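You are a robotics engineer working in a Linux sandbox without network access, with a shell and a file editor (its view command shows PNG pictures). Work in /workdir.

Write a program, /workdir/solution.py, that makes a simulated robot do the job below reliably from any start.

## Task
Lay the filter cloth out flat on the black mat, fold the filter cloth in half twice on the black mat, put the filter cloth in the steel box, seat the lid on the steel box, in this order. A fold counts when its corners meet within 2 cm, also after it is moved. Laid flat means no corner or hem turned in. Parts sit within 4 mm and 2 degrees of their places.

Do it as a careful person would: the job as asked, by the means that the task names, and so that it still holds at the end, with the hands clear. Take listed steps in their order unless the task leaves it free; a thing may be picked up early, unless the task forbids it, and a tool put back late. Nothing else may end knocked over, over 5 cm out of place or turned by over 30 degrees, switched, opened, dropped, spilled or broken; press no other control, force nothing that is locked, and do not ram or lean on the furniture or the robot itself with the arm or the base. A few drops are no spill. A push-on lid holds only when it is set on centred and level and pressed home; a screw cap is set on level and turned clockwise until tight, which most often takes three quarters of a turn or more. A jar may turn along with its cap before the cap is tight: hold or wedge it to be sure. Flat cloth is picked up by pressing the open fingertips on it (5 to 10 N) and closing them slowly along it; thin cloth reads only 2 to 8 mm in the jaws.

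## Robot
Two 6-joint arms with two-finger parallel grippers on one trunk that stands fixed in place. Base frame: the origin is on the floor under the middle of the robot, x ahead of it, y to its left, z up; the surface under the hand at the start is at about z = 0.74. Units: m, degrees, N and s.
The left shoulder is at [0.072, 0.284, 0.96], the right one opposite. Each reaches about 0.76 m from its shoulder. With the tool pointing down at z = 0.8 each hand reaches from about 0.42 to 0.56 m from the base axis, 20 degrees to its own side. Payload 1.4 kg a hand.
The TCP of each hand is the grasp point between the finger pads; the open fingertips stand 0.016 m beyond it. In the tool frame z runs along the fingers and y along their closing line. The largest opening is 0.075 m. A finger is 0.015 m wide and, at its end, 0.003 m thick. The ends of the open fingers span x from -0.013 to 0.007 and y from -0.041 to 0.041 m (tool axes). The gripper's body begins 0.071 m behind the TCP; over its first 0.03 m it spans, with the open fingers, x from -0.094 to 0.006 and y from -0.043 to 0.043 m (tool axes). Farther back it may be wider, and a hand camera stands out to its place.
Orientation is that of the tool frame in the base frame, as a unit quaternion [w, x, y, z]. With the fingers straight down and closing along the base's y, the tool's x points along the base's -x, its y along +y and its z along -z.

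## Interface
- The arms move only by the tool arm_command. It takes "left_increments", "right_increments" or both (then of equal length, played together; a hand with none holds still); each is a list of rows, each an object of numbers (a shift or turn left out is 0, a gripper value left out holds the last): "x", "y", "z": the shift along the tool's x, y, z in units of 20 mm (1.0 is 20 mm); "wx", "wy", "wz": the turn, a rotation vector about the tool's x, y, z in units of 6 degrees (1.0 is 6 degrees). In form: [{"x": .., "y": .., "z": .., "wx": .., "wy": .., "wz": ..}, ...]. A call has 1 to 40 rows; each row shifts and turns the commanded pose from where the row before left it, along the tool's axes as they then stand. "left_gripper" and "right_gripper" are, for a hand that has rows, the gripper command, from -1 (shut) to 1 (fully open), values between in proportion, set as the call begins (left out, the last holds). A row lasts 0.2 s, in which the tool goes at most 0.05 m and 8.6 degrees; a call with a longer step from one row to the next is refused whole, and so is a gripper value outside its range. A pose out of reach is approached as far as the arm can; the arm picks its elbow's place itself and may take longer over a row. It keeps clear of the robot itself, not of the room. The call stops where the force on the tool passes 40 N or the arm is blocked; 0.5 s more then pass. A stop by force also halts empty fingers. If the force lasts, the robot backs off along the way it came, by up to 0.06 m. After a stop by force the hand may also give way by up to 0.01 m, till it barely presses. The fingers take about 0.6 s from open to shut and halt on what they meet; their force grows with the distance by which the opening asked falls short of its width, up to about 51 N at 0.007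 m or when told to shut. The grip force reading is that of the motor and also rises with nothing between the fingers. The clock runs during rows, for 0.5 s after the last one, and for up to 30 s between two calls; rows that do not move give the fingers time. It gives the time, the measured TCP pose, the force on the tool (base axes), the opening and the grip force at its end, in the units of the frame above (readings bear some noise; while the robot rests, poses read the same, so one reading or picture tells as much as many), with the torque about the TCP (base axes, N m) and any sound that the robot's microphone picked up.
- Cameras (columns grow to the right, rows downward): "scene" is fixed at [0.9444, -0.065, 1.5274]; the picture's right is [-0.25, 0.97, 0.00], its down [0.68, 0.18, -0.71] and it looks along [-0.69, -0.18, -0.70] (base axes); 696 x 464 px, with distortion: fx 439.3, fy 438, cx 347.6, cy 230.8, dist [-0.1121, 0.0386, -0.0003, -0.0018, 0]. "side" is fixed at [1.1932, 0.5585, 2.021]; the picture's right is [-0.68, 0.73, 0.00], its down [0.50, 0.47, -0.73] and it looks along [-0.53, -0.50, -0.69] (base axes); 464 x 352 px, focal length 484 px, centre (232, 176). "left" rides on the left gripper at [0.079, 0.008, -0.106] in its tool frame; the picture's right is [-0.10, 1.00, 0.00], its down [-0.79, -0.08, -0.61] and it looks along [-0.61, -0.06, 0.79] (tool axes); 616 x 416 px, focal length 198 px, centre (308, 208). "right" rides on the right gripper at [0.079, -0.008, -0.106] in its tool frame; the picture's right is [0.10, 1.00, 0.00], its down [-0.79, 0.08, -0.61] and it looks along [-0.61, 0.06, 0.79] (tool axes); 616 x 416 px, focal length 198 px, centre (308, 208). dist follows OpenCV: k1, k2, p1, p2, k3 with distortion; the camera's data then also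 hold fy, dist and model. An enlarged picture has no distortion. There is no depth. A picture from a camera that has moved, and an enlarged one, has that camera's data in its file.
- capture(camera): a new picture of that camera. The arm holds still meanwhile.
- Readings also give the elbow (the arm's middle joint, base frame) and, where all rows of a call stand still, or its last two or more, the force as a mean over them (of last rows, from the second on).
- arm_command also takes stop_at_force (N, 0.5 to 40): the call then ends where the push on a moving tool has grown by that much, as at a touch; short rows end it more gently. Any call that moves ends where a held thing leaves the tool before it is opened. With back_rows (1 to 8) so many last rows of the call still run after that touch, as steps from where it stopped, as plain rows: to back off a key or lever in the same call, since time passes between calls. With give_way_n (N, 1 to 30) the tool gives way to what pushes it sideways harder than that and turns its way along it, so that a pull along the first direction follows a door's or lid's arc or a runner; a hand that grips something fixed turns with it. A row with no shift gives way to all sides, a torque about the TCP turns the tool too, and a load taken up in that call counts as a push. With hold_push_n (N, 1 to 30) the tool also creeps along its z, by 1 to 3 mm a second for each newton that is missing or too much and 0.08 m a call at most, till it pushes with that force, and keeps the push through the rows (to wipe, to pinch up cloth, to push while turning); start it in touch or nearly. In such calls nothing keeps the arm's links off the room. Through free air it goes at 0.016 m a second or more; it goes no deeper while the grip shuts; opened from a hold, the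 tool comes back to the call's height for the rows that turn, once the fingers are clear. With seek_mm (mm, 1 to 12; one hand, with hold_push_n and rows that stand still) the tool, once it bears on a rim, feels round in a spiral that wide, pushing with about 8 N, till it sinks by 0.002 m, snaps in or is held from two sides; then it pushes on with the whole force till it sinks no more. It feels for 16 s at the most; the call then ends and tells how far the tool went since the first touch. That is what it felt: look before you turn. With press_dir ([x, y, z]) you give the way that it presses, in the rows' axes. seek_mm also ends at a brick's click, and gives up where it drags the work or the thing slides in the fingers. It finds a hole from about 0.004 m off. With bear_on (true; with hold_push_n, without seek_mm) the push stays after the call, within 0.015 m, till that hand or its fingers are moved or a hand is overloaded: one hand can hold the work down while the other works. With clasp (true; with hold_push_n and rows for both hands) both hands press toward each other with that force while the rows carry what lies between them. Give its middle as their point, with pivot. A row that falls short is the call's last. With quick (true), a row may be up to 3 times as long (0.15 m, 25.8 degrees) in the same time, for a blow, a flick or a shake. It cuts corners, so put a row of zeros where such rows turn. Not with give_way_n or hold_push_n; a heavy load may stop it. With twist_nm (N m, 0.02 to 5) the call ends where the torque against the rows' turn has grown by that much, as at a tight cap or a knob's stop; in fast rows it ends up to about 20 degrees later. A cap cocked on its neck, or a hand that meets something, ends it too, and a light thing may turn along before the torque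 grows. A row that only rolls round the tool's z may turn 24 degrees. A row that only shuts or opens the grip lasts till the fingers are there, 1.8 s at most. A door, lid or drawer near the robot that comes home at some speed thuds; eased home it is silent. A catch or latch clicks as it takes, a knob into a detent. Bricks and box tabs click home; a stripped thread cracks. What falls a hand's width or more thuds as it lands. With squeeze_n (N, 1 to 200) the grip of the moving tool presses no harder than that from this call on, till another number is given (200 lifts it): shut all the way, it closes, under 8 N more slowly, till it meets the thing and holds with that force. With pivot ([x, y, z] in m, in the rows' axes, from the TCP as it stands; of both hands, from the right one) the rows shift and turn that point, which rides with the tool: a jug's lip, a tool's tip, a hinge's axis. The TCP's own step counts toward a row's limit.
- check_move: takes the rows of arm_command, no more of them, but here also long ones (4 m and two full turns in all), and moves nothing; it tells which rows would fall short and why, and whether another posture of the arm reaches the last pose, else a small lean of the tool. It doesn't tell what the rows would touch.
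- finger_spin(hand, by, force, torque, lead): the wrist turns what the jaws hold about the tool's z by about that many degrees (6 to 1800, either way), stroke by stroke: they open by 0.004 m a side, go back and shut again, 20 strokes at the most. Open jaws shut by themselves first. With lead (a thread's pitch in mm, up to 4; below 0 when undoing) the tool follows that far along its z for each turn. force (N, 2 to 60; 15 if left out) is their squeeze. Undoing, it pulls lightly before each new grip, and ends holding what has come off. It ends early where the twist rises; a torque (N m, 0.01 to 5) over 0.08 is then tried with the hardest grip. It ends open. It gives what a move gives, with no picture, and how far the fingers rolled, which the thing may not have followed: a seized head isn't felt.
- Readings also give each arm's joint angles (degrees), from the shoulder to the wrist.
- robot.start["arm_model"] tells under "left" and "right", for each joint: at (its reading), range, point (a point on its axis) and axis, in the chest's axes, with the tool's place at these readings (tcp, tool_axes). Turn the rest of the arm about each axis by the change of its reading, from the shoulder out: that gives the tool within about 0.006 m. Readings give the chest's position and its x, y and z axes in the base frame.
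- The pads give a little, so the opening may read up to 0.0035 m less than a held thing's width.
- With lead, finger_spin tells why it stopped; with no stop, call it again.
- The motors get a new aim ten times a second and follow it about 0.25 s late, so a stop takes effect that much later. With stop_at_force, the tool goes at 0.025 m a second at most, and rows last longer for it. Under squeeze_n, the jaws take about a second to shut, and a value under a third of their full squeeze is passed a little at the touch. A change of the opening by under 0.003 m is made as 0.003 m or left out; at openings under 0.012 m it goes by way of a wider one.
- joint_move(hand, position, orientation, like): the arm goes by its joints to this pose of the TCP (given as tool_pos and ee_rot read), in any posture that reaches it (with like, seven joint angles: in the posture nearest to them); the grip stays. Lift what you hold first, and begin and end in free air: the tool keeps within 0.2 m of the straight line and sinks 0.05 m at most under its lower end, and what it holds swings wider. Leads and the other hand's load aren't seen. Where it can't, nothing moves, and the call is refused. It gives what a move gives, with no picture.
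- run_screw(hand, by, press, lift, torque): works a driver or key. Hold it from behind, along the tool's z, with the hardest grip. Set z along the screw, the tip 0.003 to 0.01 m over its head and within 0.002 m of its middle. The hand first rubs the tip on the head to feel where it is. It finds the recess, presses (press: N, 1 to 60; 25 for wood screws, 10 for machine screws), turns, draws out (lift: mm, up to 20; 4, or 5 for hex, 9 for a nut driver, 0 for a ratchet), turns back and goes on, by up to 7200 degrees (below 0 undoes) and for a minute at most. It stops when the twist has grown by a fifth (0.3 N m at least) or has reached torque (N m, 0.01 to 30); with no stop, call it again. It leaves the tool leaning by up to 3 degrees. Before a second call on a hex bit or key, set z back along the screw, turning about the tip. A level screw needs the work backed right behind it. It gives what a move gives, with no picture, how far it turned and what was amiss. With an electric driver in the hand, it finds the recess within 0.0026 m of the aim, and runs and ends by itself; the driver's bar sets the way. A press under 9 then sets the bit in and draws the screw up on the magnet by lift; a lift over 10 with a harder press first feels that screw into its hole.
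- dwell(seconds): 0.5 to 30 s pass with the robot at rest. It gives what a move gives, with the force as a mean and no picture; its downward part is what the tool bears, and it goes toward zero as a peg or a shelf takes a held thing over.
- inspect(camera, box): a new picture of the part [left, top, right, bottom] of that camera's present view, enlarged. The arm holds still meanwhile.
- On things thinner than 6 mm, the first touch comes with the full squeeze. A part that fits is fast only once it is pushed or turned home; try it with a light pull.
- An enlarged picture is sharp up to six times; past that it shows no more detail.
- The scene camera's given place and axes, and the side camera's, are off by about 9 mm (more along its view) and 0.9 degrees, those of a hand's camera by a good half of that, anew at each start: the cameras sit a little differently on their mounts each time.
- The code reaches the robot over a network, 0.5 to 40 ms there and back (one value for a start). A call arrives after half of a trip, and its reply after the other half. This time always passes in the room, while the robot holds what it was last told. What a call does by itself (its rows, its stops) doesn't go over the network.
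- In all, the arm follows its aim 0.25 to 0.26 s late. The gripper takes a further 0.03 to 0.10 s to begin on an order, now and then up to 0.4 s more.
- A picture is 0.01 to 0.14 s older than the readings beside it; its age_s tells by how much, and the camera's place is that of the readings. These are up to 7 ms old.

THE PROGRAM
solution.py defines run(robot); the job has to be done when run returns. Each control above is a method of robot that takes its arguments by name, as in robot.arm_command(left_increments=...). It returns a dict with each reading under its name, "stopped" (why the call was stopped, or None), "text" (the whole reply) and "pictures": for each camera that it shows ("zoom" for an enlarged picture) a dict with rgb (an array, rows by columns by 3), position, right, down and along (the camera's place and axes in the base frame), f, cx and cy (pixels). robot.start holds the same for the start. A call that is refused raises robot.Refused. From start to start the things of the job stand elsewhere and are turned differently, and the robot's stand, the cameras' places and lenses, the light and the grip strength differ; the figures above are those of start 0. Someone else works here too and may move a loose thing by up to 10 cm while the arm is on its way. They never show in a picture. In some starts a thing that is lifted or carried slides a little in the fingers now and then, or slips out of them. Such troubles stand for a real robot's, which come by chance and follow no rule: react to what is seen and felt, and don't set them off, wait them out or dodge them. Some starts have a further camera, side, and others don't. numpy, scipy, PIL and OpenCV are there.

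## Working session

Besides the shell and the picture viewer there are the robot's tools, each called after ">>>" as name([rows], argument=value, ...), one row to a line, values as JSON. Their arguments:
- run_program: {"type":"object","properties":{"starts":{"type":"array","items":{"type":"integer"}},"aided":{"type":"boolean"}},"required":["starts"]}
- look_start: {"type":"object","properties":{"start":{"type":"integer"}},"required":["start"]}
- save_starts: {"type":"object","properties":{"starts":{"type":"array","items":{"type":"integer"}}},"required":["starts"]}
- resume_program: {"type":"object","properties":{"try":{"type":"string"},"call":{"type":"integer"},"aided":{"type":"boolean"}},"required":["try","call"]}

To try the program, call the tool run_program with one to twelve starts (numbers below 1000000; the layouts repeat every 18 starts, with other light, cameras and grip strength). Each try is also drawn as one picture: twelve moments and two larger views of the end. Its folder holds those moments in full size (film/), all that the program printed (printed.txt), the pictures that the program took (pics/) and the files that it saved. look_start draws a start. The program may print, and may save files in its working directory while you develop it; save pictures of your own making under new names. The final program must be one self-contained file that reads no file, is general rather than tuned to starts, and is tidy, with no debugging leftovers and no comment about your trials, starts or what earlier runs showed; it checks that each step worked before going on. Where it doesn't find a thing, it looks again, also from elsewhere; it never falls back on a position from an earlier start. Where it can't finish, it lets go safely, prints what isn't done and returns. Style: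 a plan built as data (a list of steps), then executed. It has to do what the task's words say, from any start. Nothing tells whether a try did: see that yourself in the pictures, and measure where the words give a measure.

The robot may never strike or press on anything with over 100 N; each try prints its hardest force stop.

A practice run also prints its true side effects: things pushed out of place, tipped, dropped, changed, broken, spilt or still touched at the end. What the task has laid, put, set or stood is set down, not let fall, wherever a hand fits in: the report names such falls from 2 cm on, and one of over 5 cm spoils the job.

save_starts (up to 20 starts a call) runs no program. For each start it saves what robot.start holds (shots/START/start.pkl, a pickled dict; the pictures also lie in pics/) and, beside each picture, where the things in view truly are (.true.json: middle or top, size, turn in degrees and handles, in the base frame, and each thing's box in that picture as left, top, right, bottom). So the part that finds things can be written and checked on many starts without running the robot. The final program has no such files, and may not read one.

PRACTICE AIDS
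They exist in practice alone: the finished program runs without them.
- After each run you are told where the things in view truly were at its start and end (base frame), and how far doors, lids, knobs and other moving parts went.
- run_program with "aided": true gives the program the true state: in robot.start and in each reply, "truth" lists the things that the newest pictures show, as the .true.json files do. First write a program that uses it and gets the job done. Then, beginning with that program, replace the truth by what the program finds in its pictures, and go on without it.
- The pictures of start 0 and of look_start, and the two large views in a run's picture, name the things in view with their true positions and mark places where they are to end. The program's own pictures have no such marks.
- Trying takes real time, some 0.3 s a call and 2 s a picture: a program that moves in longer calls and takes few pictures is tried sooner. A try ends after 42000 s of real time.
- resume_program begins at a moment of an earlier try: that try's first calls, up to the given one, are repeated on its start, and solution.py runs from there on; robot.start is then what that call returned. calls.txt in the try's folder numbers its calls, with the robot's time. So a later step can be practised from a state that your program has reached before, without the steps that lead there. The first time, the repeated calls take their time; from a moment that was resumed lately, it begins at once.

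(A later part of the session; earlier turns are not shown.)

```bash
cd /workdir; cat src/d_motion.py
```

```text
# ---------------------------------------------------------------- motion

JOINT_SIGNS = {'left': np.array([-1, 1, 1, 1, 1, 1]), 'right': np.array([1, 1, 1, 1, -1, -1])}
JOINT_STIFFNESS = np.array([80., 80, 80, 10, 10, 10])
JOINT_EASE = np.array([1, 1, 1, 0.5, 0.3, 0.3])
OPEN = 0.075
ROW_TIME = 0.2
GRIPPER_BALLS = np.array([[-0.044, 0, -0.12, 0.04], [-0.066, 0, -0.085, 0.045], [-0.022, 0, -0.085, 0.045],
                          [0.04, 0, -0.105, 0.014], [0.085, 0, -0.112, 0.021], [-0.02, 0, -0.045, 0.032],
                          [-0.008, 0, -0.015, 0.02], [-0.003, 0, 0.005, 0.012]])
PLATE = np.array([[-0.09, -0.432, 0.795], [0.161, 0.432, 0.858]])
PLATE_MARGINS = np.array([0.017, 0.015, 0.017, 0.017, 0.034, 0.035, 0.015, 0.016, 0.038, 0.038, 0.048])
ARM_GAP = 0.02
ELBOW_SPARE = rad(37)


def grip_axes(facing, tilt=0.0, tilt_heading=None):
    """Tool axes with the camera looking along facing, and the fingers tilted toward tilt_heading."""
    toward = facing if tilt_heading is None else tilt_heading
    return turn(-tilt * np.r_[left_of(direction(toward)), 0]) @ about_z(facing) @ FINGERS_DOWN


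def gap_between(balls, others):
    return (norm(balls[:, None, :3] - others[:, :3], axis=2) - balls[:, 3:] - others[:, 3]).min()


def tip_jacobian(q):
    def tip(angles):
        tcp, axes = chain(angles)[3:]
        return tcp + axes @ TCP_TO_TIP
    return np.array([(tip(q + 1e-4 * e) - tip(q)) / 1e-4 for e in np.eye(6)]).T


class Hand:
    """One arm, addressed by the true pose of the point between its fingertips."""

    def __init__(self, name, survey, start, obstacles):
        self.name, self.survey, self.obstacles = name, survey, obstacles
        self.read(start)
        self.aim = self.q.copy()
        self.goal = self.q.copy()
        self.load, self.support, self.burden = np.zeros(6), np.zeros(6), 0.0
        self.opening, self.astray = OPEN, False

    def read(self, reply):
        angles = np.array(reply[self.name + '_joint angles'])[[0, 1, 3, 4, 5, 6]]
        self.q = rad(angles - [0, 0, 0, 0, 90, 0]) * JOINT_SIGNS[self.name]
        self.width = reply[self.name + '_grip_width']
        self.force = self.survey.stand()[1] @ reply[self.name + '_wrist_force']

    @property
    def foot(self):
        return self.survey.foot_pose(self.name)[0]

    def pose(self, q=None):
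        tcp, axes = self.survey.tool_pose(self.name, self.q if q is None else q)
        return tcp + axes @ TCP_TO_TIP, axes

    @property
    def tip(self):
        return self.pose()[0]

    def joints(self, tip, axes):
        return self.survey.joints_for(self.name, tip - axes @ TCP_TO_TIP, axes)

    def crowding(self, q):
        """How far each part of the hand intrudes on the room kept round the robot, the table and the things on it."""
        balls = self.balls(q)[-11:]
        shift, swing = self.survey.stand()
        centres = (balls[:, :3] - shift) @ swing
        gaps = [norm(centres - np.clip(centres, *PLATE), axis=1) - balls[:, 3] - PLATE_MARGINS,
                norm(balls[3:, :2] - self.foot[:2], axis=1) - balls[3:, 3] - 0.07,
                balls[:-3, 2] - balls[:-3, 3] - MAT_Z - 0.015]
        gaps += [thing.gaps(balls[:-2]) - 0.013 for thing in self.obstacles.values()]
        return np.maximum(-np.concatenate(gaps), 0)

    def can_take(self, q, intrusion=0.0):
        return joint_room(q) > rad(2) and self.crowding(q).max() <= intrusion

    def reach(self, tip, axes, guess=None, hinge=None):
        """Joint angles that put the fingertips there, the axes turned as little as need be, and that about the hinge."""
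        def misfit(q):
            place, actual = self.pose(q)
            error = turn_vector(actual @ axes.T)
            error = error if hinge is None else error - 0.7 * (error @ hinge) * hinge
            return np.r_[(place - tip) / 0.0005, error / rad(10), self.crowding(q) / 0.001]

        low, high = JOINT_LOW + rad(2), JOINT_HIGH - rad(2)
        low[2] = np.interp(tip[2] - MAT_Z, [0.035, 0.08], [low[2], ELBOW_SPARE + rad(2)])  # a stretched arm shakes
        q = self.joints(tip, axes)
        guess = q if guess is None else guess
        if self.can_take(q) and q[2] > low[2] and abs(q[5] - guess[5]) < np.pi:
            return q
        return least_squares(misfit, np.clip(guess, low + 0.01, high - 0.01), bounds=(low, high), ftol=1e-3,
                             max_nfev=60).x

    def shifted(self, q, tip):
        """Joint angles near these that bring the fingertips to this place nearby."""
        for _ in range(3):
            slopes = self.survey.foot_pose(self.name)[1] @ tip_jacobian(q) * JOINT_EASE
            step = slopes.T @ np.linalg.solve(slopes @ slopes.T + 1e-4 * np.eye(3), tip - self.pose(q)[0])
            q = np.clip(q + JOINT_EASE * step, JOINT_LOW - rad(2), JOINT_HIGH + rad(2))
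        return q

    def outward(self, xy):
        return heading(np.asarray(xy)[:2] - self.foot[:2])

    def balls(self, q=None):
        """Balls (x, y, z, radius) that cover the arm; the last eight are the hand."""
        q = (self.q if q is None else q) + self.survey.x[self.survey.part[self.name]][:6]
        elbow, joint, wrist, tcp, axes = chain(q)
        motor = wrist + 0.055 * np.cross(about_z(q[0])[:, 1], unit(joint - wrist))
        centres = np.vstack([np.linspace(0 * elbow, elbow, 6), np.linspace(elbow, joint, 6), wrist, motor,
                             tcp + GRIPPER_BALLS[:, :3] @ axes.T])
        foot, lean = self.survey.foot_pose(self.name)
        return np.c_[foot + centres @ lean.T, np.r_[np.full(14, 0.042), GRIPPER_BALLS[:, 3]]]

    def fingers(self, q, opening):
        """Balls that cover the fingers at this opening."""
        tip, axes = self.pose(q)
        return np.array([np.r_[tip + axes @ [x, side * (opening / 2 + y), z], radius] for side in (1, -1)
                         for x, y, z, radius in ((0, 0, -0.006, 0.008), (-0.004, 0.002, -0.024, 0.012),
                                                 (-0.01, 0.004, -0.045, 0.018))])

    def bearing(self, force, q=None):
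        """The joint offsets with which the fingertips exert this force."""
        return tip_jacobian(self.q if q is None else q).T @ (self.survey.stand()[1].T @ force) / JOINT_STIFFNESS

    def aims_along(self, path, load):
        """Joint aims that make the sticking joints follow the path, bear the hand's burden and end with this load."""
        usual = stiction(self.q)
        lead = np.clip(self.aim - self.q - self.load - self.support, -1.8 * usual, 1.8 * usual)
        ways = first_ways = np.sign(lead)
        surplus = np.maximum(np.abs(lead) - usual, -rad(0.15)) * (np.abs(lead) > 0.6 * usual) * (not self.load.any())
        driven, last, aims = np.zeros(6, bool), self.q, []
        for k, q in enumerate(path):
            moves, presses = np.abs(q - last) > rad(0.1), np.abs(load) > 0.5 * usual
            ways = np.where(presses, np.sign(load), np.where(moves, np.sign(q - last), ways))
            driven, last = driven | moves | presses, np.where(moves, q, last)
            kept = (ways == first_ways) * (np.abs(q - self.q) < rad(15)) * ~presses
            lead = lead + driven * np.clip(ways * (stiction(q) + kept * surplus) - lead, -rad(1.6), rad(1.6))
            share = min((k + 1) / max(len(path) - 1, 1), 1)
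            self.support = self.bearing(self.burden * UP, q) if self.burden else np.zeros(6)
            aims.append(q + lead + self.support + self.load + share * (load - self.load))
        return aims


def row_between(before, after):
    """The row that leads from one set of joint angles to another."""
    (tcp, axes), (next_tcp, next_axes) = chain(before)[3:], chain(after)[3:]
    numbers = np.r_[axes.T @ (next_tcp - tcp) / 0.02, turn_vector(axes.T @ next_axes) / rad(6)]
    return dict(zip(('x', 'y', 'z', 'wx', 'wy', 'wz'), numbers.tolist()))


def row_length(before, after):
    """That row's share of the longest step allowed."""
    numbers = list(row_between(before, after).values())
    return max(norm(numbers[:3]) * 0.02 / 0.049, norm(numbers[3:]) * 6 / 8.4)


def short_steps(before, after):
    """The way between two sets of joint angles for each hand, cut into steps that a row can make."""
    parts = int(np.ceil(max(row_length(a, b) for a, b in zip(before, after))))
    if parts <= 1:
        return [after]
    stops = np.linspace(before, after, parts + 1)
    return [step for a, b in zip(stops, stops[1:]) for step in short_steps(a, b)]


def paced(path):
    """The path (steps by hands by joints), slowed where it is fast and eased in and out."""
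    lengths = np.array([max(max(row_length(a, b) for a, b in zip(before, after)), np.abs(after - before).max() / rad(13))
                        for before, after in zip(path, path[1:])])
    gone = np.cumsum(lengths) - lengths / 2
    allowed = np.minimum(np.sqrt(0.04 + np.minimum(0.5 * gone, 0.22 * (lengths.sum() - gone))), 0.86)
    times = np.r_[0, np.cumsum(np.maximum(lengths / allowed, 1))]
    return interp1d(times, path, axis=0)(np.linspace(0, times[-1], int(np.ceil(times[-1] - 0.01)) + 1))


class Rig:
    """Both arms and all cameras."""

    def __init__(self, robot, survey):
        self.robot, self.survey, self.obstacles, self.time = robot, survey, {}, 0.0
        self.left, self.right = self.hands = [Hand(name, survey, robot.start, self.obstacles) for name in HANDS]

    def other(self, hand):
        return self.right if hand is self.left else self.left

    def hidden(self, view):
        """Where the robot may stand between the camera and the table."""
        mask = np.uint8(~view.clear_of_gripper())
        shift, swing = self.survey.stand()
        plate = np.array([[x, y, z] for x in np.linspace(*PLATE[:, 0], 3) for y in np.linspace(*PLATE[:, 1], 9)
                          for z in PLATE[:, 2]]) @ swing.T + shift
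        plate = plate[(plate - view.place) @ view.axes[:, 2] > 0.05]
        if len(plate):
            cv2.fillConvexPoly(mask, cv2.convexHull(np.int32(view.project(plate))), 1)
        for hand in self.hands:
            for ball in hand.balls()[:0 if hand.name == view.camera else None]:
                depth = (ball[:3] - view.place) @ view.axes[:, 2]
                if depth > 0.1:
                    radius = (ball[3] + 0.022) * view.focal[0] * norm(ball[:3] - view.place) / depth ** 2
                    cv2.circle(mask, tuple(int(n) for n in view.project(ball[:3])), int(radius), 1, -1)
        return mask > 0

    def read(self, reply):
        for hand in self.hands:
            hand.read(reply)
        self.time = reply['time_s']
        return reply

    def anchor(self, hand):
        """Make the pose where the hand is its commanded pose, which is unknown after a row fell short."""
        q = hand.q.copy()
        tcp, axes = chain(q)[3:]
        angles = np.degrees(q * JOINT_SIGNS[hand.name]) + [0, 0, 0, 0, 90, 0]
        with suppress(self.robot.Refused):
            self.read(self.robot.joint_move(hand=hand.name, position=(self.survey.foot[hand.name] + tcp).tolist(),
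                                            orientation=np.roll(Rotation.from_matrix(axes).as_quat(), 1).tolist(),
                                            like=np.insert(angles, 2, 0).tolist()))
            hand.aim, hand.astray = q, False
        note('anchor', hand.name, not hand.astray)

    def command(self, steps, **arguments):
        """One call that leads the hands' aims through these steps; its reply, and the number of rows that ran."""
        for hand, aims in steps.items():
            arguments[hand.name + '_increments'] = [row_between(a, b) for a, b in zip([hand.aim] + aims, aims)]
        reply = self.read(self.robot.arm_command(**arguments))
        short = dict(re.findall(r'(\w+) hand out of reach.*?row (\d+)', reply['text'])) if len(steps) == 2 else {}
        count = min([len(aims)] + [int(row) for row in short.values()])
        for hand, aims in steps.items():
            hand.aim, hand.astray = aims[count - 1], hand.astray or hand.name in short
            if reply['stopped']:
                hand.aim, hand.goal, hand.astray = hand.q.copy(), hand.q.copy(), False
                hand.load, hand.support = np.zeros(6), np.zeros(6)
            adrift = hand.opening > 0 and np.abs(hand.aim - hand.q - hand.load).max() > rad(4)
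            if (hand.astray or adrift) and hand.tip[2] > MAT_Z + 0.025:
                self.anchor(hand)
        return reply, count

    def set_jaws(self, openings):
        for hand, opening in openings.items():
            hand.opening = opening
        return {hand.name + '_gripper': float(2 * opening / OPEN - 1) for hand, opening in openings.items()}

    def play(self, paths, openings=None, loads=None, **options):
        """Run joint paths of equal length; False if the robot stopped short of their end."""
        hands, aims = list(paths), []
        path = paced(np.stack([[hand.q] + list(paths[hand]) for hand in hands], 1))
        for k, hand in enumerate(hands):
            load = (loads or {}).get(hand, np.zeros(6))
            aims.append(hand.aims_along(list(path[1:, k]) + [path[-1, k]], load))
            hand.goal, hand.load = path[-1, k], load
        steps = [np.array([hand.aim for hand in hands])]
        for step in np.stack(aims, 1):
            steps += short_steps(steps[-1], step)
        steps, jaws, setbacks = steps[1:], self.set_jaws(openings or {}), 0
        while steps:
            chunk = (short_steps(np.array([hand.aim for hand in hands]), steps[0]) + steps[1:])
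            reply, count = self.command({hand: [step[k] for step in chunk[:40]] for k, hand in enumerate(hands)},
                                        **jaws, **options)
            setbacks += count < len(chunk[:40])
            stuck_at_rest = re.search(rf'row {count} .*blocked;', reply['stopped'] or '')
            if reply['stopped'] and not stuck_at_rest or 'meet the other arm' in reply['text'] or setbacks > 3:
                return False
            steps, jaws = chunk[count:], {}
        return True

    def skirt(self, before, after, depth=3):
        """The step from one set of joint angles to the next, with more stops where it would cut close by something."""
        middle = {hand: (before[hand] + q) / 2 for hand, q in after.items()}
        cutting = [hand for hand, q in middle.items() if hand.crowding(q).max() > 0.007]
        if not cutting or not depth:
            return [after]
        for hand in cutting:
            place = (hand.pose(before[hand])[0] + hand.pose(after[hand])[0]) / 2
            middle[hand] = hand.reach(place, hand.pose(middle[hand])[1], middle[hand])
        if any(hand.crowding(middle[hand]).max() > 0.007 for hand in cutting):
            return [after]
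        return self.skirt(before, middle, depth - 1) + self.skirt(middle, after, depth - 1)

    def trace(self, routes, speed, rows=1, arcs=False):
        """Joint paths that lead the fingertips in step through lists of joint angles, straight or round the shoulder."""
        steps = [{hand: hand.q for hand in routes}]
        stops = {hand: [(hand.pose(q)[0], q) for q in [hand.q] + route] for hand, route in routes.items()}
        for k in range(len(next(iter(routes.values())))):
            legs = {hand: stop[k] + stop[k + 1] for hand, stop in stops.items()}
            count = max(max(norm(end - tip) / (speed * ROW_TIME), np.abs(end_q - q).max() / rad(12))
                        for tip, q, end, end_q in legs.values())
            for share in np.linspace(0, 1, max(int(np.ceil(count)), rows) + 1)[1:]:
                step = {}
                for hand, (tip, q, end, end_q) in legs.items():
                    place = tip + share * (end - tip)
                    if arcs:
                        radii = norm(np.array([tip, end])[:, :2] - hand.foot[:2], axis=1)
                        place[:2] = hand.foot[:2] + np.interp(share, [0, 1], radii) * direction(hand.outward(place))
                    step[hand] = hand.shifted(q + share * (end_q - q), place)
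                    if share < 1 and hand.crowding(step[hand]).max() > 0.003:
                        step[hand] = hand.reach(place, hand.pose(step[hand])[1], step[hand])
                steps += self.skirt(steps[-1], step)
        return {hand: [step[hand] for step in steps[1:]] for hand in routes}

    def line(self, routes, speed=0.2, rows=1, **extras):
        return self.play(self.trace(routes, speed, rows), **extras)

    def swing(self, goals, **extras):
        """Go to these joint angles by the shortest way."""
        count = int(max(np.abs(q - hand.q).max() / rad(12) for hand, q in goals.items())) + 2
        return self.play({hand: np.linspace(hand.q, q, count)[1:] for hand, q in goals.items()}, **extras)

    def travel(self, goals, **extras):
        """Go through free air to these joint angles, one hand waiting for the other where they would meet."""
        paths = self.trace({hand: [q] for hand, q in goals.items()}, 0.25, arcs=True)
        count = len(next(iter(paths.values())))
        balls = [[hand.balls(q) for q in [hand.q] + paths.get(hand, [hand.q] * count)] for hand in self.hands]

        def steps(wait):
            return np.clip(np.arange(count + abs(wait) + 1)[:, None] - np.maximum([wait, -wait], 0), 0, count)

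        def gap(wait):
            return min(gap_between(balls[0][i], balls[1][j]) for i, j in steps(wait))

        wait = max((0, -count // 2, count // 2, -count, count), key=lambda wait: min(gap(wait), ARM_GAP))
        went = self.play({hand: [([hand.q] + paths[hand])[k] for k in ks[1:]]
                          for hand, ks in zip(self.hands, steps(wait).T) if hand in goals}, **extras)
        return went or all(norm(hand.tip - hand.pose(q)[0]) < 0.035 for hand, q in goals.items())

    def settle(self, hands, within=0.003, tries=2):
        """Nudge the joints until the fingertips rest where they were last sent."""
        for _ in range(tries):
            astray = [hand for hand in hands if norm(hand.tip - hand.pose(hand.goal)[0]) > within]
            if astray:
                self.play({hand: [hand.goal] for hand in astray})

    def grip(self, openings, rows=2, **options):
        """Set the fingers' openings while the arms keep their aim."""
        self.command({hand: [hand.aim] * rows for hand in openings}, **self.set_jaws(openings), **options)

    def rest(self, seconds):
        self.read(self.robot.dwell(seconds=seconds))

    def look(self, camera):
        """A new picture; that of a hand camera is fitted to the mat."""
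        for pause in (0, 1.0):
            if pause:
                self.rest(pause)
            view = self.survey.view(camera, self.robot.capture(camera=camera)['pictures'][camera])
            view.registered = camera not in HANDS or self.survey.register(view)
            if view.registered:
                break
        view.hidden = self.hidden(view)
        return view

    def glance(self, hand):
        """A new picture of a hand's camera, placed by the arm's readings alone."""
        return self.survey.view(hand.name, self.robot.capture(camera=hand.name)['pictures'][hand.name])

    def zoom(self, view, points, margin=0.0):
        """An enlarged picture, from where the view was taken, of the part round these points."""
        spots = np.array([point + margin * np.array([x, y, 0]) for point in points for x in (-1, 1) for y in (-1, 1)])
        pixels, size = view.project(spots), np.array(view.rgb.shape[1::-1])
        span = size * np.clip((np.ptp(pixels, axis=0) / size).max(), 1 / 6, 1)
        corner = np.clip((pixels.min(0) + pixels.max(0) - span) / 2, 0, size - span)
        box = [int(n) for n in np.r_[corner, corner + span]]
        close = self.survey.view(view.camera, self.robot.inspect(camera=view.camera, box=box)['pictures']['zoom'])
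        close.place, close.axes = view.place, view.axes
        close.hidden = self.hidden(close)
        return close

    def fixed_views(self, points, margin=0.0):
        """Enlarged pictures of these points from the cameras that stand in the room."""
        return [self.zoom(self.survey.view(*start), points, margin) for start in self.survey.fixed.items()]

    def close_views(self, hands, points, margin):
        """Enlarged pictures of these points from the cameras in the room and those of these hands."""
        return self.fixed_views(points, margin) + [self.zoom(self.look(hand.name), points, margin) for hand in hands]
```

```bash
cd /workdir; cat src/b_pictures.py src/f_cloth_vision.py
```

```text
# ---------------------------------------------------------------- pictures

WOOD_TINT = np.array([0.225, 0.33])
CLOTH_TINT = np.array([0.06, 0.18])
GRIPPER_TINT = np.array([0.035, 0.035])
GRIPPER_OUTLINE = np.array([[-0.36, -0.22], [-0.86, 0.40], [-0.62, 0.85], [-0.45, 1.1], [0.45, 1.1],
                            [0.62, 0.85], [0.86, 0.40], [0.36, -0.22]])


class View:
    """One picture with its lens and its camera's pose in the mat frame."""

    def __init__(self, camera, data):
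        self.camera, self.rgb = camera, data['rgb']
        self.focal = np.array([data['f'], data.get('fy', data['f'])])
        self.centre = np.array([data['cx'], data['cy']])
        self.lens = np.array(data.get('dist', np.zeros(5)), float)
        self.read_place = np.array(data['position'], float)
        self.read_axes = Rotation.from_matrix(np.column_stack([data['right'], data['down'], data['along']])).as_matrix()
        self.place, self.axes = self.read_place, self.read_axes
        self.white = np.zeros(2)
        self.q, self.hidden = None, np.zeros(self.rgb.shape[:2], bool)
        self.logs = np.log(cv2.GaussianBlur(self.rgb.astype(np.float32), (0, 0), 0.8) + 4)

    def project(self, points, pose=None):
        place, axes = pose or (self.place, self.axes)
        local = (np.asarray(points, float) - place) @ axes
        flat = local[..., :2] / np.maximum(local[..., 2:], 1e-3)
        if self.lens.any():
            k1, k2, p1, p2, k3 = self.lens
            x, y = flat[..., 0], flat[..., 1]
            r2 = np.minimum(x * x + y * y, 2.0)
            gain = 1 + k1 * r2 + k2 * r2 ** 2 + k3 * r2 ** 3
            flat = np.stack([x * gain + 2 * p1 * x * y + p2 * (r2 + 2 * x * x),
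                             y * gain + p1 * (r2 + 2 * y * y) + 2 * p2 * x * y], -1)
        return flat * self.focal + self.centre

    def rays(self, pixels):
        pixels = np.asarray(pixels, float)
        flat = (pixels - self.centre) / self.focal
        if self.lens.any():
            flat = cv2.undistortPoints(flat.reshape(-1, 1, 2), np.eye(3), self.lens).reshape(flat.shape)
        return unit(np.concatenate([flat, np.ones_like(flat[..., :1])], -1) @ self.axes.T)

    def on_plane(self, pixels, z=MAT_Z):
        rays = self.rays(pixels)
        return self.place + rays * (z - self.place[2]) / np.minimum(rays[..., 2:], -1e-3)

    def inside(self, pixels, margin=1):
        height, width = self.rgb.shape[:2]
        return ((pixels > margin) & (pixels < np.array([width, height]) - margin)).all(-1)

    def sample(self, image, pixels):
        return map_coordinates(image, [pixels[..., 1] - 0.5, pixels[..., 0] - 0.5], order=1, mode='nearest')

    def tint(self):
        """Log colour ratios red/green and green/blue, free of the camera's colour cast."""
        return self.logs[..., :2] - self.logs[..., 1:] - self.white.astype(np.float32)

    def wood(self):
        tint = self.tint()
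        return (tint[..., 0] > 0.145) & (tint[..., 1] > 0.22) & (tint[..., 0] < 0.36) & (tint[..., 1] < 0.5)

    def grey(self):
        return (np.abs(self.tint() - 0.015) < 0.085).all(-1)

    def clear_of_gripper(self):
        """False where a hand camera may see its own gripper."""
        mask = np.ones(self.rgb.shape[:2], np.uint8)
        if self.q is not None:
            cv2.fillPoly(mask, [np.int32(GRIPPER_OUTLINE * self.focal + self.centre)], 0)
        return mask > 0


class Grid:
    """A raster on a level plane; rows run along x and columns along y."""

    def __init__(self, low, high, step):
        self.low, self.step = np.array(low, float), step
        self.xy = np.stack(np.meshgrid(*[np.arange(a, b, step) for a, b in zip(low, high)], indexing='ij'), -1)

    def cell(self, xy):
        return (np.asarray(xy)[..., :2] - self.low) / self.step

    def place(self, cell):
        return self.low + np.asarray(cell) * self.step

    def draw(self, view, image, z=MAT_Z, outside=0.0):
        """The image as it would look from straight above, were all of it at height z."""
        points = np.concatenate([self.xy, np.full_like(self.xy[..., :1], z)], -1)
        pixels = (view.project(points) - 0.5).astype(np.float32)
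        return cv2.remap(image.astype(np.float32), pixels[..., 0], pixels[..., 1], cv2.INTER_LINEAR,
                         borderValue=(outside,) * 3)

    def read(self, image, xy):
        cell = self.cell(xy)
        return map_coordinates(image.astype(np.float32), [cell[..., 0], cell[..., 1]], order=1, mode='nearest')


def find_mat(view):
    """The mat's middle and turn in the base frame, and the camera's colour cast."""
    grid = Grid((-0.5, -1.2), (1.4, 1.0), 0.01)
    tints = grid.draw(view, view.tint(), outside=-9)[45:135, 50:180].reshape(-1, 2)
    counts, a, b = np.histogram2d(*tints.T, bins=30, range=[[0.05, 0.45], [0.15, 0.55]])
    i, j = np.unravel_index(cv2.GaussianBlur(counts, (0, 0), 1).argmax(), counts.shape)
    view.white = view.white + np.array([a[i:i + 2].mean(), b[j:j + 2].mean()]) - WOOD_TINT
    wood = view.wood()
    dark = view.grey() & (view.logs[..., 1] < np.median(view.logs[..., 1][wood]) - 0.4)
    wood, dark = grid.draw(view, wood), grid.draw(view, dark)
    best = (-np.inf,)
    for angle in rad(np.arange(-80, 81, 2.5)):
        xy = Grid((-0.62, -0.62), (0.625, 0.625), 0.01).xy @ about_z(angle)[:2, :2]
        beyond = (xy @ SIDE_NORMALS[:, :2].T - TABLE_SIDES).max(-1)
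        mat = (np.abs(xy) < MAT_HALF).all(-1)
        wood_shape = ((beyond < 0) & ~mat) * 1.0 - 2.0 * mat - 1.0 * ((beyond > 0.02) & (beyond < 0.08))
        score = (cv2.matchTemplate(wood, np.float32(wood_shape), cv2.TM_CCORR)
                 + cv2.matchTemplate(dark, np.float32(mat), cv2.TM_CCORR))
        cell = np.unravel_index(score.argmax(), score.shape)
        if score[cell] > best[0]:
            best = (score[cell], grid.place(np.array(cell) + 62), angle)
    if best[0] < 2000:
        return None
    return best[1], best[2]


def measure_white(view):
    """Set the view's colour cast from what it shows of the mat and the table; False if too little."""
    xy = Grid((-0.24, -0.45), (0.35, 0.45), 0.01).xy.reshape(-1, 2)
    pixels = view.project(np.c_[xy, np.full(len(xy), MAT_Z)])
    seen = view.inside(pixels)
    xy, (columns, rows) = xy[seen], pixels[seen].astype(int).T
    tint, clear = view.tint()[rows, columns], view.clear_of_gripper()[rows, columns]
    on_mat = (np.abs(xy) < MAT_HALF - 0.02).all(1) & view.grey()[rows, columns] & clear
    on_wood = (np.abs(xy) > MAT_HALF + 0.02).any(1) & view.wood()[rows, columns]
    casts = np.vstack([tint[on_mat], tint[on_wood] - WOOD_TINT])
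    if len(casts) < 150:
        return False
    view.white = view.white + np.median(casts, 0)
    return True


def find_sides(view, reach, table):
    """Points on the sides of the mat (0-3) and the table (4-7), each with its pixel and normal."""
    redness = np.exp(view.logs[..., 0] - view.white[0]) - np.exp(view.logs[..., 2] + view.white[1])
    wood, grey = view.wood().astype(np.float32), view.grey().astype(np.float32)
    clear = view.clear_of_gripper().astype(np.float32)
    steps = np.arange(-reach - 4, reach + 4.1, 0.5)
    found = []
    for side in range(8):
        sides, z = (np.tile(MAT_HALF, 2), MAT_Z) if side < 4 else (table, MAT_Z - 0.002)
        outward, along = SIDE_NORMALS[side % 4], SIDE_NORMALS[(side + 1) % 4]
        if side >= 4 and view.place @ outward > sides[side % 4] - 0.01:
            continue
        spots = np.linspace(0.015 - sides[(side + 3) % 4], sides[(side + 1) % 4] - 0.015, 32)
        points = outward * sides[side % 4] + spots[:, None] * along + z * UP
        pixels = view.project(points)
        normals = left_of(unit(view.project(points + 1e-3 * along) - pixels))
        to_wood = view.project(points + 1e-3 * outward * (1 if side < 4 else -1)) - pixels
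        normals *= np.sign((to_wood * normals).sum(1))[:, None]
        lines = pixels[:, None] + steps[:, None] * normals[:, None]
        value, is_wood, is_grey, usable = (view.sample(image, lines) for image in (redness, wood, grey, clear))
        usable = usable * view.inside(lines)
        fit = is_wood[:, 14:] * is_grey[:, :-14] * usable[:, 14:] * usable[:, :-14]
        rise = (value[:, 8:-6] - value[:, 6:-8]) * (fit > 0.7) / (1 + (steps[7:-7] / reach) ** 2)
        for i in np.flatnonzero((rise.max(1) > 2) & ((points - view.place) @ view.axes[:, 2] > 0.05)):
            k = rise[i].argmax() + 7
            ramp = value[i, k - 5:k + 6]
            if ramp[-1] - ramp[0] > 15:
                offset = steps[k - 5] + 0.5 * (((ramp[-1] - ramp) / (ramp[-1] - ramp[0])).sum() - 0.5)
                found.append(np.r_[side, points[i], pixels[i] + offset * normals[i], normals[i]])
    return np.array(found).reshape(-1, 8)


# ---------------------------------------------------------------- seeing the cloth

TABLE_GRID = Grid((-0.30, -0.47), (0.37, 0.50), 0.001)
QUADRANTS = ((-1, 1), (1, 1), (1, -1), (-1, -1))


def disc(radius):
    return cv2.getStructuringElement(cv2.MORPH_ELLIPSE, (2 * radius + 1,) * 2)


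def largest_patch(mask):
    """The outline of the mask's largest patch as (row, column) cells, and the patch with its holes filled."""
    outlines = cv2.findContours(np.uint8(mask), cv2.RETR_EXTERNAL, cv2.CHAIN_APPROX_NONE)[0]
    filled = np.zeros(mask.shape, np.uint8)
    if not outlines:
        return np.zeros((0, 2)), filled > 0
    outline = max(outlines, key=cv2.contourArea)
    return outline[:, 0, ::-1], cv2.drawContours(filled, [outline], 0, 1, -1) > 0


def table_pixels(view):
    """Where the view shows the table top or what lies on it."""
    rows, columns = view.rgb.shape[:2]
    pixels = np.stack(np.meshgrid(np.arange(2, columns, 4), np.arange(2, rows, 4)), -1)
    xy = view.on_plane(pixels)[..., :2]
    on_table = (xy @ SIDE_NORMALS[:, :2].T < TABLE_SIDES + [-0.005, 0.03, 0.03, 0]).all(-1)
    return cv2.resize(np.uint8(on_table), (columns, rows), interpolation=cv2.INTER_NEAREST) > 0


def cloth_pixels(view):
    """Where the view shows the cloth: bright, and of a hue that no blend of wood and grey has."""
    logs = np.log(cv2.GaussianBlur(view.rgb.astype(np.float32), (0, 0), 2.0) + 4)
    tint = logs[..., :2] - logs[..., 1:] - view.white
    hue, light = tint[..., 1] - 1.47 * tint[..., 0], view.logs[..., 1]
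    usable = table_pixels(view) & (view.rgb[..., 2] < 246)
    plain = usable & (hue < 0.055)
    if plain.sum() > 2000:
        hue = hue - np.median(hue[plain])
    hued = usable & (hue > 0.045) & (tint[..., 1] > 0.08) & ((view.rgb[..., 0] < 248) | (tint[..., 1] < 0.25))
    sure = cv2.erode(np.uint8(hued), disc(4)) > 0
    if sure.sum() < 30:
        return np.zeros(light.shape, bool)
    level = np.percentile(light[sure], 60)
    dark = plain & (light < level - 0.5) & view.grey() & ~view.hidden
    floor = np.median(light[dark]) + 0.2 if dark.sum() > 2000 else level - 0.7
    core = cv2.morphologyEx(np.uint8(hued & (light > floor)), cv2.MORPH_OPEN, disc(2))
    rim = ((cv2.dilate(core, disc(3)) > 0) & (light > np.maximum(cv2.dilate(light, disc(3)) - 0.42, floor))
           & (view.tint()[..., 0] < 0.14) & (tint[..., 1] > 0.09))
    mask = np.uint8(rim | (cv2.erode(core, disc(3)) > 0))
    return cv2.medianBlur(cv2.morphologyEx(mask, cv2.MORPH_CLOSE, disc(2)), 3) > 0


class Outline:
    """The cloth's outline on the mat's plane, as points a millimetre apart, counter-clockwise."""

    def __init__(self, mask):
        cells, self.mask = largest_patch(mask)
        self.area = self.mask.sum() * TABLE_GRID.step ** 2
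        self.points = np.zeros((0, 2))
        if self.area > 5e-4:
            xy = gaussian_filter1d(TABLE_GRID.place(cells), 1.0, axis=0, mode='wrap')
            xy = xy if cv2.contourArea(np.float32(xy), True) > 0 else xy[::-1]
            along = np.r_[0, np.cumsum(norm(np.diff(xy, axis=0), axis=1))]
            self.points = np.stack([np.interp(np.arange(0, along[-1], 0.001), along, c) for c in xy.T], 1)
            self.middle = TABLE_GRID.place(np.argwhere(self.mask).mean(0))

    def peaks(self, arm, widest):
        """Where the outline, taken at this scale, turns left most sharply."""
        if len(self.points) < 4 * arm:
            return []
        ahead, behind = (unit(np.roll(self.points, -k, 0) - self.points) for k in (arm, -arm))
        angles = np.arctan2((left_of(ahead) * behind).sum(1), (ahead * behind).sum(1)) % (2 * np.pi)
        return np.flatnonzero((angles == minimum_filter1d(angles, arm, mode='wrap')) & (angles < widest))

    def square_corner(self, index):
        """The corner that the sides round this point of the outline would make, were its tip not turned."""
        def fitted(wider, missing):
            rough = Corner(np.roll(self.points, -index, 0), 36 + 2 * wider, 80 + 2 * wider, 1.5 * missing)
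            start = self.nearest(self.crossing(rough.xy, rough.inward))
            return Corner(np.roll(self.points, -start, 0), 27 + wider, 70 + wider, missing)

        corner = fitted(0, 0.02)
        if corner.doubt < 6 or len(self.points) < 900:
            return corner
        return min(corner, fitted(22, 0.04), key=lambda corner: corner.doubt)

    @cached_property
    def corners(self):
        """The pointed places of the outline, and the square corners whose tips stand up or are turned in."""
        pointed = [Corner(np.roll(self.points, -k, 0), 4, 32, 0.001) for k in self.peaks(22, rad(135))]
        cropped = [self.square_corner(k) for k in self.peaks(55, rad(122))]
        corners = []
        for corner in sorted(pointed + [c for c in cropped if c.doubt < 7 and c.blunt > 0.003], key=lambda c: c.doubt):
            if all(norm(corner.xy - other.xy) > 0.03 for other in corners):
                corners.append(corner)
        return corners

    def nearest(self, xy):
        return int(norm(self.points - xy, axis=1).argmin())

    def crossing(self, xy, along):
        """The place nearest to xy where the outline crosses the line through it."""
        aside = np.abs((self.points - xy) @ left_of(along))
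        return self.points[(norm(self.points - xy, axis=1) + 10 * aside).argmin()]

    def bulge(self, start, end, skip=0.0):
        """How far the outline strays from the straight line between two of its places, the shorter way round."""
        first, last = sorted((self.nearest(start), self.nearest(end)))
        arc = min(self.points[first:last + 1], np.vstack([self.points[last:], self.points[:first + 1]]), key=len)
        middle = np.minimum(norm(arc - start, axis=1), norm(arc - end, axis=1)) >= skip
        return np.abs((arc[middle] - start) @ left_of(unit(end - start))).max(initial=0)

    def squared(self, way):
        """The direction of the side that runs most nearly that way, taking the outline for a rectangle."""
        if len(self.points) < 300:
            raise Failed('the cloth is not in view')
        angle = rad(cv2.minAreaRect(np.float32(self.points))[2])
        return direction(heading(way) + wrap(angle - heading(way), np.pi / 2))

    def quad(self, ahead):
        """The outline's corners near-left, far-left, far-right and near-right, taking it for a rectangle."""
        ahead = self.squared(ahead)
        return [self.square_corner((self.points @ (a * ahead + b * left_of(ahead))).argmax()) for a, b in QUADRANTS]


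class Corner:
    """A corner of an outline that starts there: where its sides meet, how much of its tip is missing, how sure it is."""

    def __init__(self, points, first, last, missing):
        sides, anchors, wobble = [], [], 0
        for stretch in (points[first:last], points[-first:-last:-1]):
            anchor, way = stretch.mean(0), np.linalg.svd(stretch - stretch.mean(0))[2][0]
            wobble = max(wobble, np.abs((stretch - anchor) @ left_of(way)).max())
            sides.append(way * np.sign(way @ (stretch[-1] - stretch[0])))
            anchors.append(anchor)
        steps = np.linalg.lstsq(np.transpose([sides[0], -sides[1]]), anchors[1] - anchors[0], rcond=None)[0]
        crossing = anchors[0] + steps[0] * sides[0]
        self.inward = unit(sides[0] + sides[1])
        tip = min(np.vstack([points[:last], points[-last:]]), key=lambda xy: xy @ self.inward)
        self.blunt = max((tip - crossing) @ self.inward, 0)
        self.xy = tip if self.blunt == 0 else crossing if self.blunt < missing + 0.003 else points[0]
        self.handle = self.xy + max((points[0] - self.xy) @ self.inward - 0.012, 0) * self.inward
        self.angle = np.arccos(np.clip(sides[0] @ sides[1], -1, 1))
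        self.doubt = (((self.angle - np.pi / 2) / rad(12)) ** 2 + (max(self.blunt - missing, 0) / 0.0015) ** 2
                      + (wobble / 0.0015) ** 2 + missing / 0.01)


def cloth_outline(views):
    """The outline of what some view shows as cloth and no view shows as bare."""
    cloth, bare = False, False
    for view in views:
        pixels, light = cloth_pixels(view), view.logs[..., 1]
        pale = ~pixels & ~view.wood() & (light > (np.median(light[pixels]) - 0.3 if pixels.any() else np.inf))
        unknown = view.hidden | (cv2.dilate(cv2.erode(np.uint8(pale), disc(2)), disc(4)) > 0)
        shown = cv2.morphologyEx(np.uint8(TABLE_GRID.draw(view, pixels, MAT_Z + 0.001) > 0.5), cv2.MORPH_CLOSE, disc(9))
        filled, known = largest_patch(shown)[1], TABLE_GRID.draw(view, ~unknown, MAT_Z + 0.001) > 0.9
        cloth, bare = cloth | filled, bare | known & ~filled & (shown == 0)
    return Outline(cv2.morphologyEx(np.uint8(cloth & ~bare), cv2.MORPH_OPEN, disc(1)))


def twill(view, outline, ahead):
    """Which way the ribs of the open cloth's weave slant: above zero where it is limp from near right to far left."""
    ahead, steps = outline.squared(ahead), np.arange(-0.125, 0.125, 0.001)
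    spots = outline.middle + steps[:, None, None] * ahead + steps[:, None] * left_of(ahead)
    light = view.sample(view.logs.mean(2), view.project(np.dstack([spots, np.full(spots.shape[:2], MAT_Z + 0.002)])))
    light = light - cv2.GaussianBlur(light, (0, 0), 6)

    def ribs(angle):
        waves = [cv2.getGaborKernel((49, 49), 8, angle, 10, 1, phase, cv2.CV_32F) for phase in (0, np.pi / 2)]
        return np.median(np.hypot(*[cv2.filter2D(light, -1, wave) for wave in waves]))

    return np.log(ribs(np.pi / 4) / ribs(-np.pi / 4))


def printed_line(views, xy, along, stretch, height, reach):
    """The point abreast of xy on the line that is printed along this stretch from it; None if none shows."""
    across = np.arange(-reach - 0.006, reach + 0.006, 0.0005)
    spots = xy + np.linspace(*stretch, 17)[:, None, None] * along + across[:, None] * left_of(along)
    offsets = []
    for view in views:
        pixels = view.project(np.dstack([spots, np.full(spots.shape[:2], MAT_Z + height)]))
        if view.inside(pixels).all() and not view.sample(np.uint8(view.hidden), pixels).any():
            blue = gaussian_filter1d(view.sample(view.logs[..., 2] - view.logs[..., 0], pixels).mean(0), 2)
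            dip = np.minimum(blue[:-24], blue[24:]) - blue[12:-12]
            offsets += [across[12 + dip.argmax()]] if dip.max() > 0.012 else []
    return xy + np.median(offsets) * left_of(along) if offsets else None
```

```bash
cd /workdir; ls runs | grep 054; cat dev/load.py | head -80; ls runs/054*214*/ runs/054*214*/pics; cat runs/054*214*/printed.txt | head
```

```text
054_start211
054_start212
054_start213
054_start214
054_start215
054_start216
054_start217
054_start218
054_start219
054_start220
054_start221
054_start222
import sys,pickle,json,time,glob
for f in sorted(glob.glob('/workdir/src/[a-y]_*.py')): exec(compile(open(f).read(),f,'exec'))
np.set_printoptions(precision=3,suppress=True,linewidth=200)
class Log:
    """views of a logged run"""
    def __init__(s,name):
        s.D=pickle.load(open(f'/workdir/runs/{name}/log.pkl','rb')); s.log=s.D['log']; s.by={e['n']:e for e in s.log}
    def survey(s,n):
        k=min(k for k in s.D['states'] if k>=n); sv=Survey.__new__(Survey); sv.__dict__.update(pickle.loads(s.D['states'][k]['survey'])); sv.fixed={k:{**v,'rgb':np.zeros(v['rgb'],np.uint8)} for k,v in getattr(sv,'fixed',{}).items()}; return sv
    def pics(s): return [(e['n'],e['name'],e['args']['camera']) for e in s.log if e['name'] in('capture','inspect')]
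    def view(s,n,register=True):
        e=s.by[n]; cam=e['args']['camera']; p=dict(next(iter(e['reply']['pictures'].values())))
        p['rgb']=cv2.imdecode(np.frombuffer(p['rgb'],np.uint8),1)[:,:,::-1]
        sv=s.survey(n); v=sv.view(cam,p)
        if cam in HANDS and register:
            if e['name']=='capture': v.registered=sv.register(v)
            else:
                m=max(k for k,nm,c in s.pics() if k<n and nm=='capture' and c==cam); w=s.view(m); v.place,v.axes=w.place,w.axes
        v.hidden=s.rig(n,sv).hidden(v)
        return v
    def rig(s,n,sv=None):
        st=dict(s.D['start'])
        for e in s.log:
            if e['n']<=n: st.update({k:v for k,v in e['reply'].items() if k.startswith(('left_','right_'))})
        r=type('R',(),dict(start=st)); return Rig(r,sv or s.survey(n))
    def looks(s):
        'groups of pictures taken without a move between'
        out=[];cur=[]
        for e in s.log:
            if e['name'] in('capture','inspect'): cur.append(e['n'])
            elif cur: out.append(cur);cur=[]
        return out+([cur] if cur else [])
    def rounds(s):
        return [ns for ns in s.looks() if s.by[ns[0]]['name']=='inspect' and s.by[ns[-1]]['name']=='capture' and len(ns)>=3]
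    def corners(s,ns):
        T=next((t for t in map(s.truth,ns) if t),None); return None if T is None else s.to_mat(T['own_corners'])
    def truth(s,n,name='filter cloth'):
        T=s.by[n]['reply'].get('truth') or []; return next((t for t in T if t['name']==name),None)
    def to_mat(s,p):
        m=s.D['extra']['mat'] if s.D.get('extra') else next(t for t in s.D['start']['truth'] if t['name']=='black mat')
        return (np.array(p,float)-[m['top'][0],m['top'][1],0])@about_z(rad(m['yaw']+90))
def sheet(ims,cols,out='/workdir/dev/t.png',w=None):
    if w: ims=[cv2.resize(i,(w,int(round(w*i.shape[0]/i.shape[1]))),interpolation=cv2.INTER_AREA) for i in ims]
    H=max(i.shape[0] for i in ims); W=max(i.shape[1] for i in ims)
    ims=[np.pad(i,((0,H-i.shape[0]),(0,W-i.shape[1]),(0,0))) for i in ims]
    while len(ims)%cols: ims.append(np.zeros_like(ims[0]))
    cv2.imwrite(out,np.vstack([np.hstack(ims[k:k+cols]) for k in range(0,len(ims),cols)])[:,:,::-1])
def top(v,o=None,C=None,low=(-.26,-.24),high=(.24,.46),cs=True):
    g=TABLE_GRID; im=np.ascontiguousarray(g.draw(v,v.rgb,MAT_Z+.001).astype(np.uint8))
    P=lambda p:tuple(int(round(k)) for k in g.cell(p)[::-1])
    if o is not None and len(o.points):
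        cv2.polylines(im,[np.int32(np.round(g.cell(o.points)[:,::-1]))],True,(0,255,0),1)
        for c in (o.corners if cs else []):
            cv2.line(im,P(c.xy),P(c.xy+.02*c.inward),(0,255,255),1); cv2.putText(im,f'{c.doubt:.0f}',P(c.xy-.015*c.inward),0,.45,(255,255,0) if c.doubt<4 else (0,200,255))
    if C is not None:
        for i,p in enumerate(C): cv2.circle(im,P(p),4,(255,0,0),1)
    a,b=g.cell(low).astype(int),g.cell(high).astype(int)
    return np.ascontiguousarray(im[a[0]:b[0],a[1]:b[1]])
def cached(o):
    out=[]
    for d in pickle.load(open(f"/workdir/dev/fc/{o['run']}_{o['n']}.pkl",'rb')):
        v=View.__new__(View); v.__dict__.update(d); v.rgb=cv2.imdecode(v.rgb,1)[:,:,::-1]
        v.hidden=np.unpackbits(v.hidden)[:v.rgb.shape[0]*v.rgb.shape[1]].reshape(v.rgb.shape[:2])>0
        v.logs=np.log(cv2.GaussianBlur(v.rgb.astype(np.float32),(0,0),0.8)+4); out.append(v)
    return out
runs/054_start214/:
calls.txt
film
film.png
notes.txt
pics
printed.txt
solution.py

runs/054_start214/pics:
000_left.json
000_left.png
000_right.json
000_right.png
000_scene.json
000_scene.png
000_side.json
000_side.png
001_scene.json
001_scene.png
002_scene.json
002_scene.png
003_scene.json
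003_scene.png
Traceback (most recent call last):
  File "solution.py", line 2560, in run
    spy, rig, resumed = dev_rig(robot); SPY[:] = [spy]
                        ~~~~~~~^^^^^^^
  File "solution.py", line 2522, in dev_rig
    spy = Spy(robot); survey = start_survey(spy); rig = Rig(spy, survey); spy.attach(rig)
```

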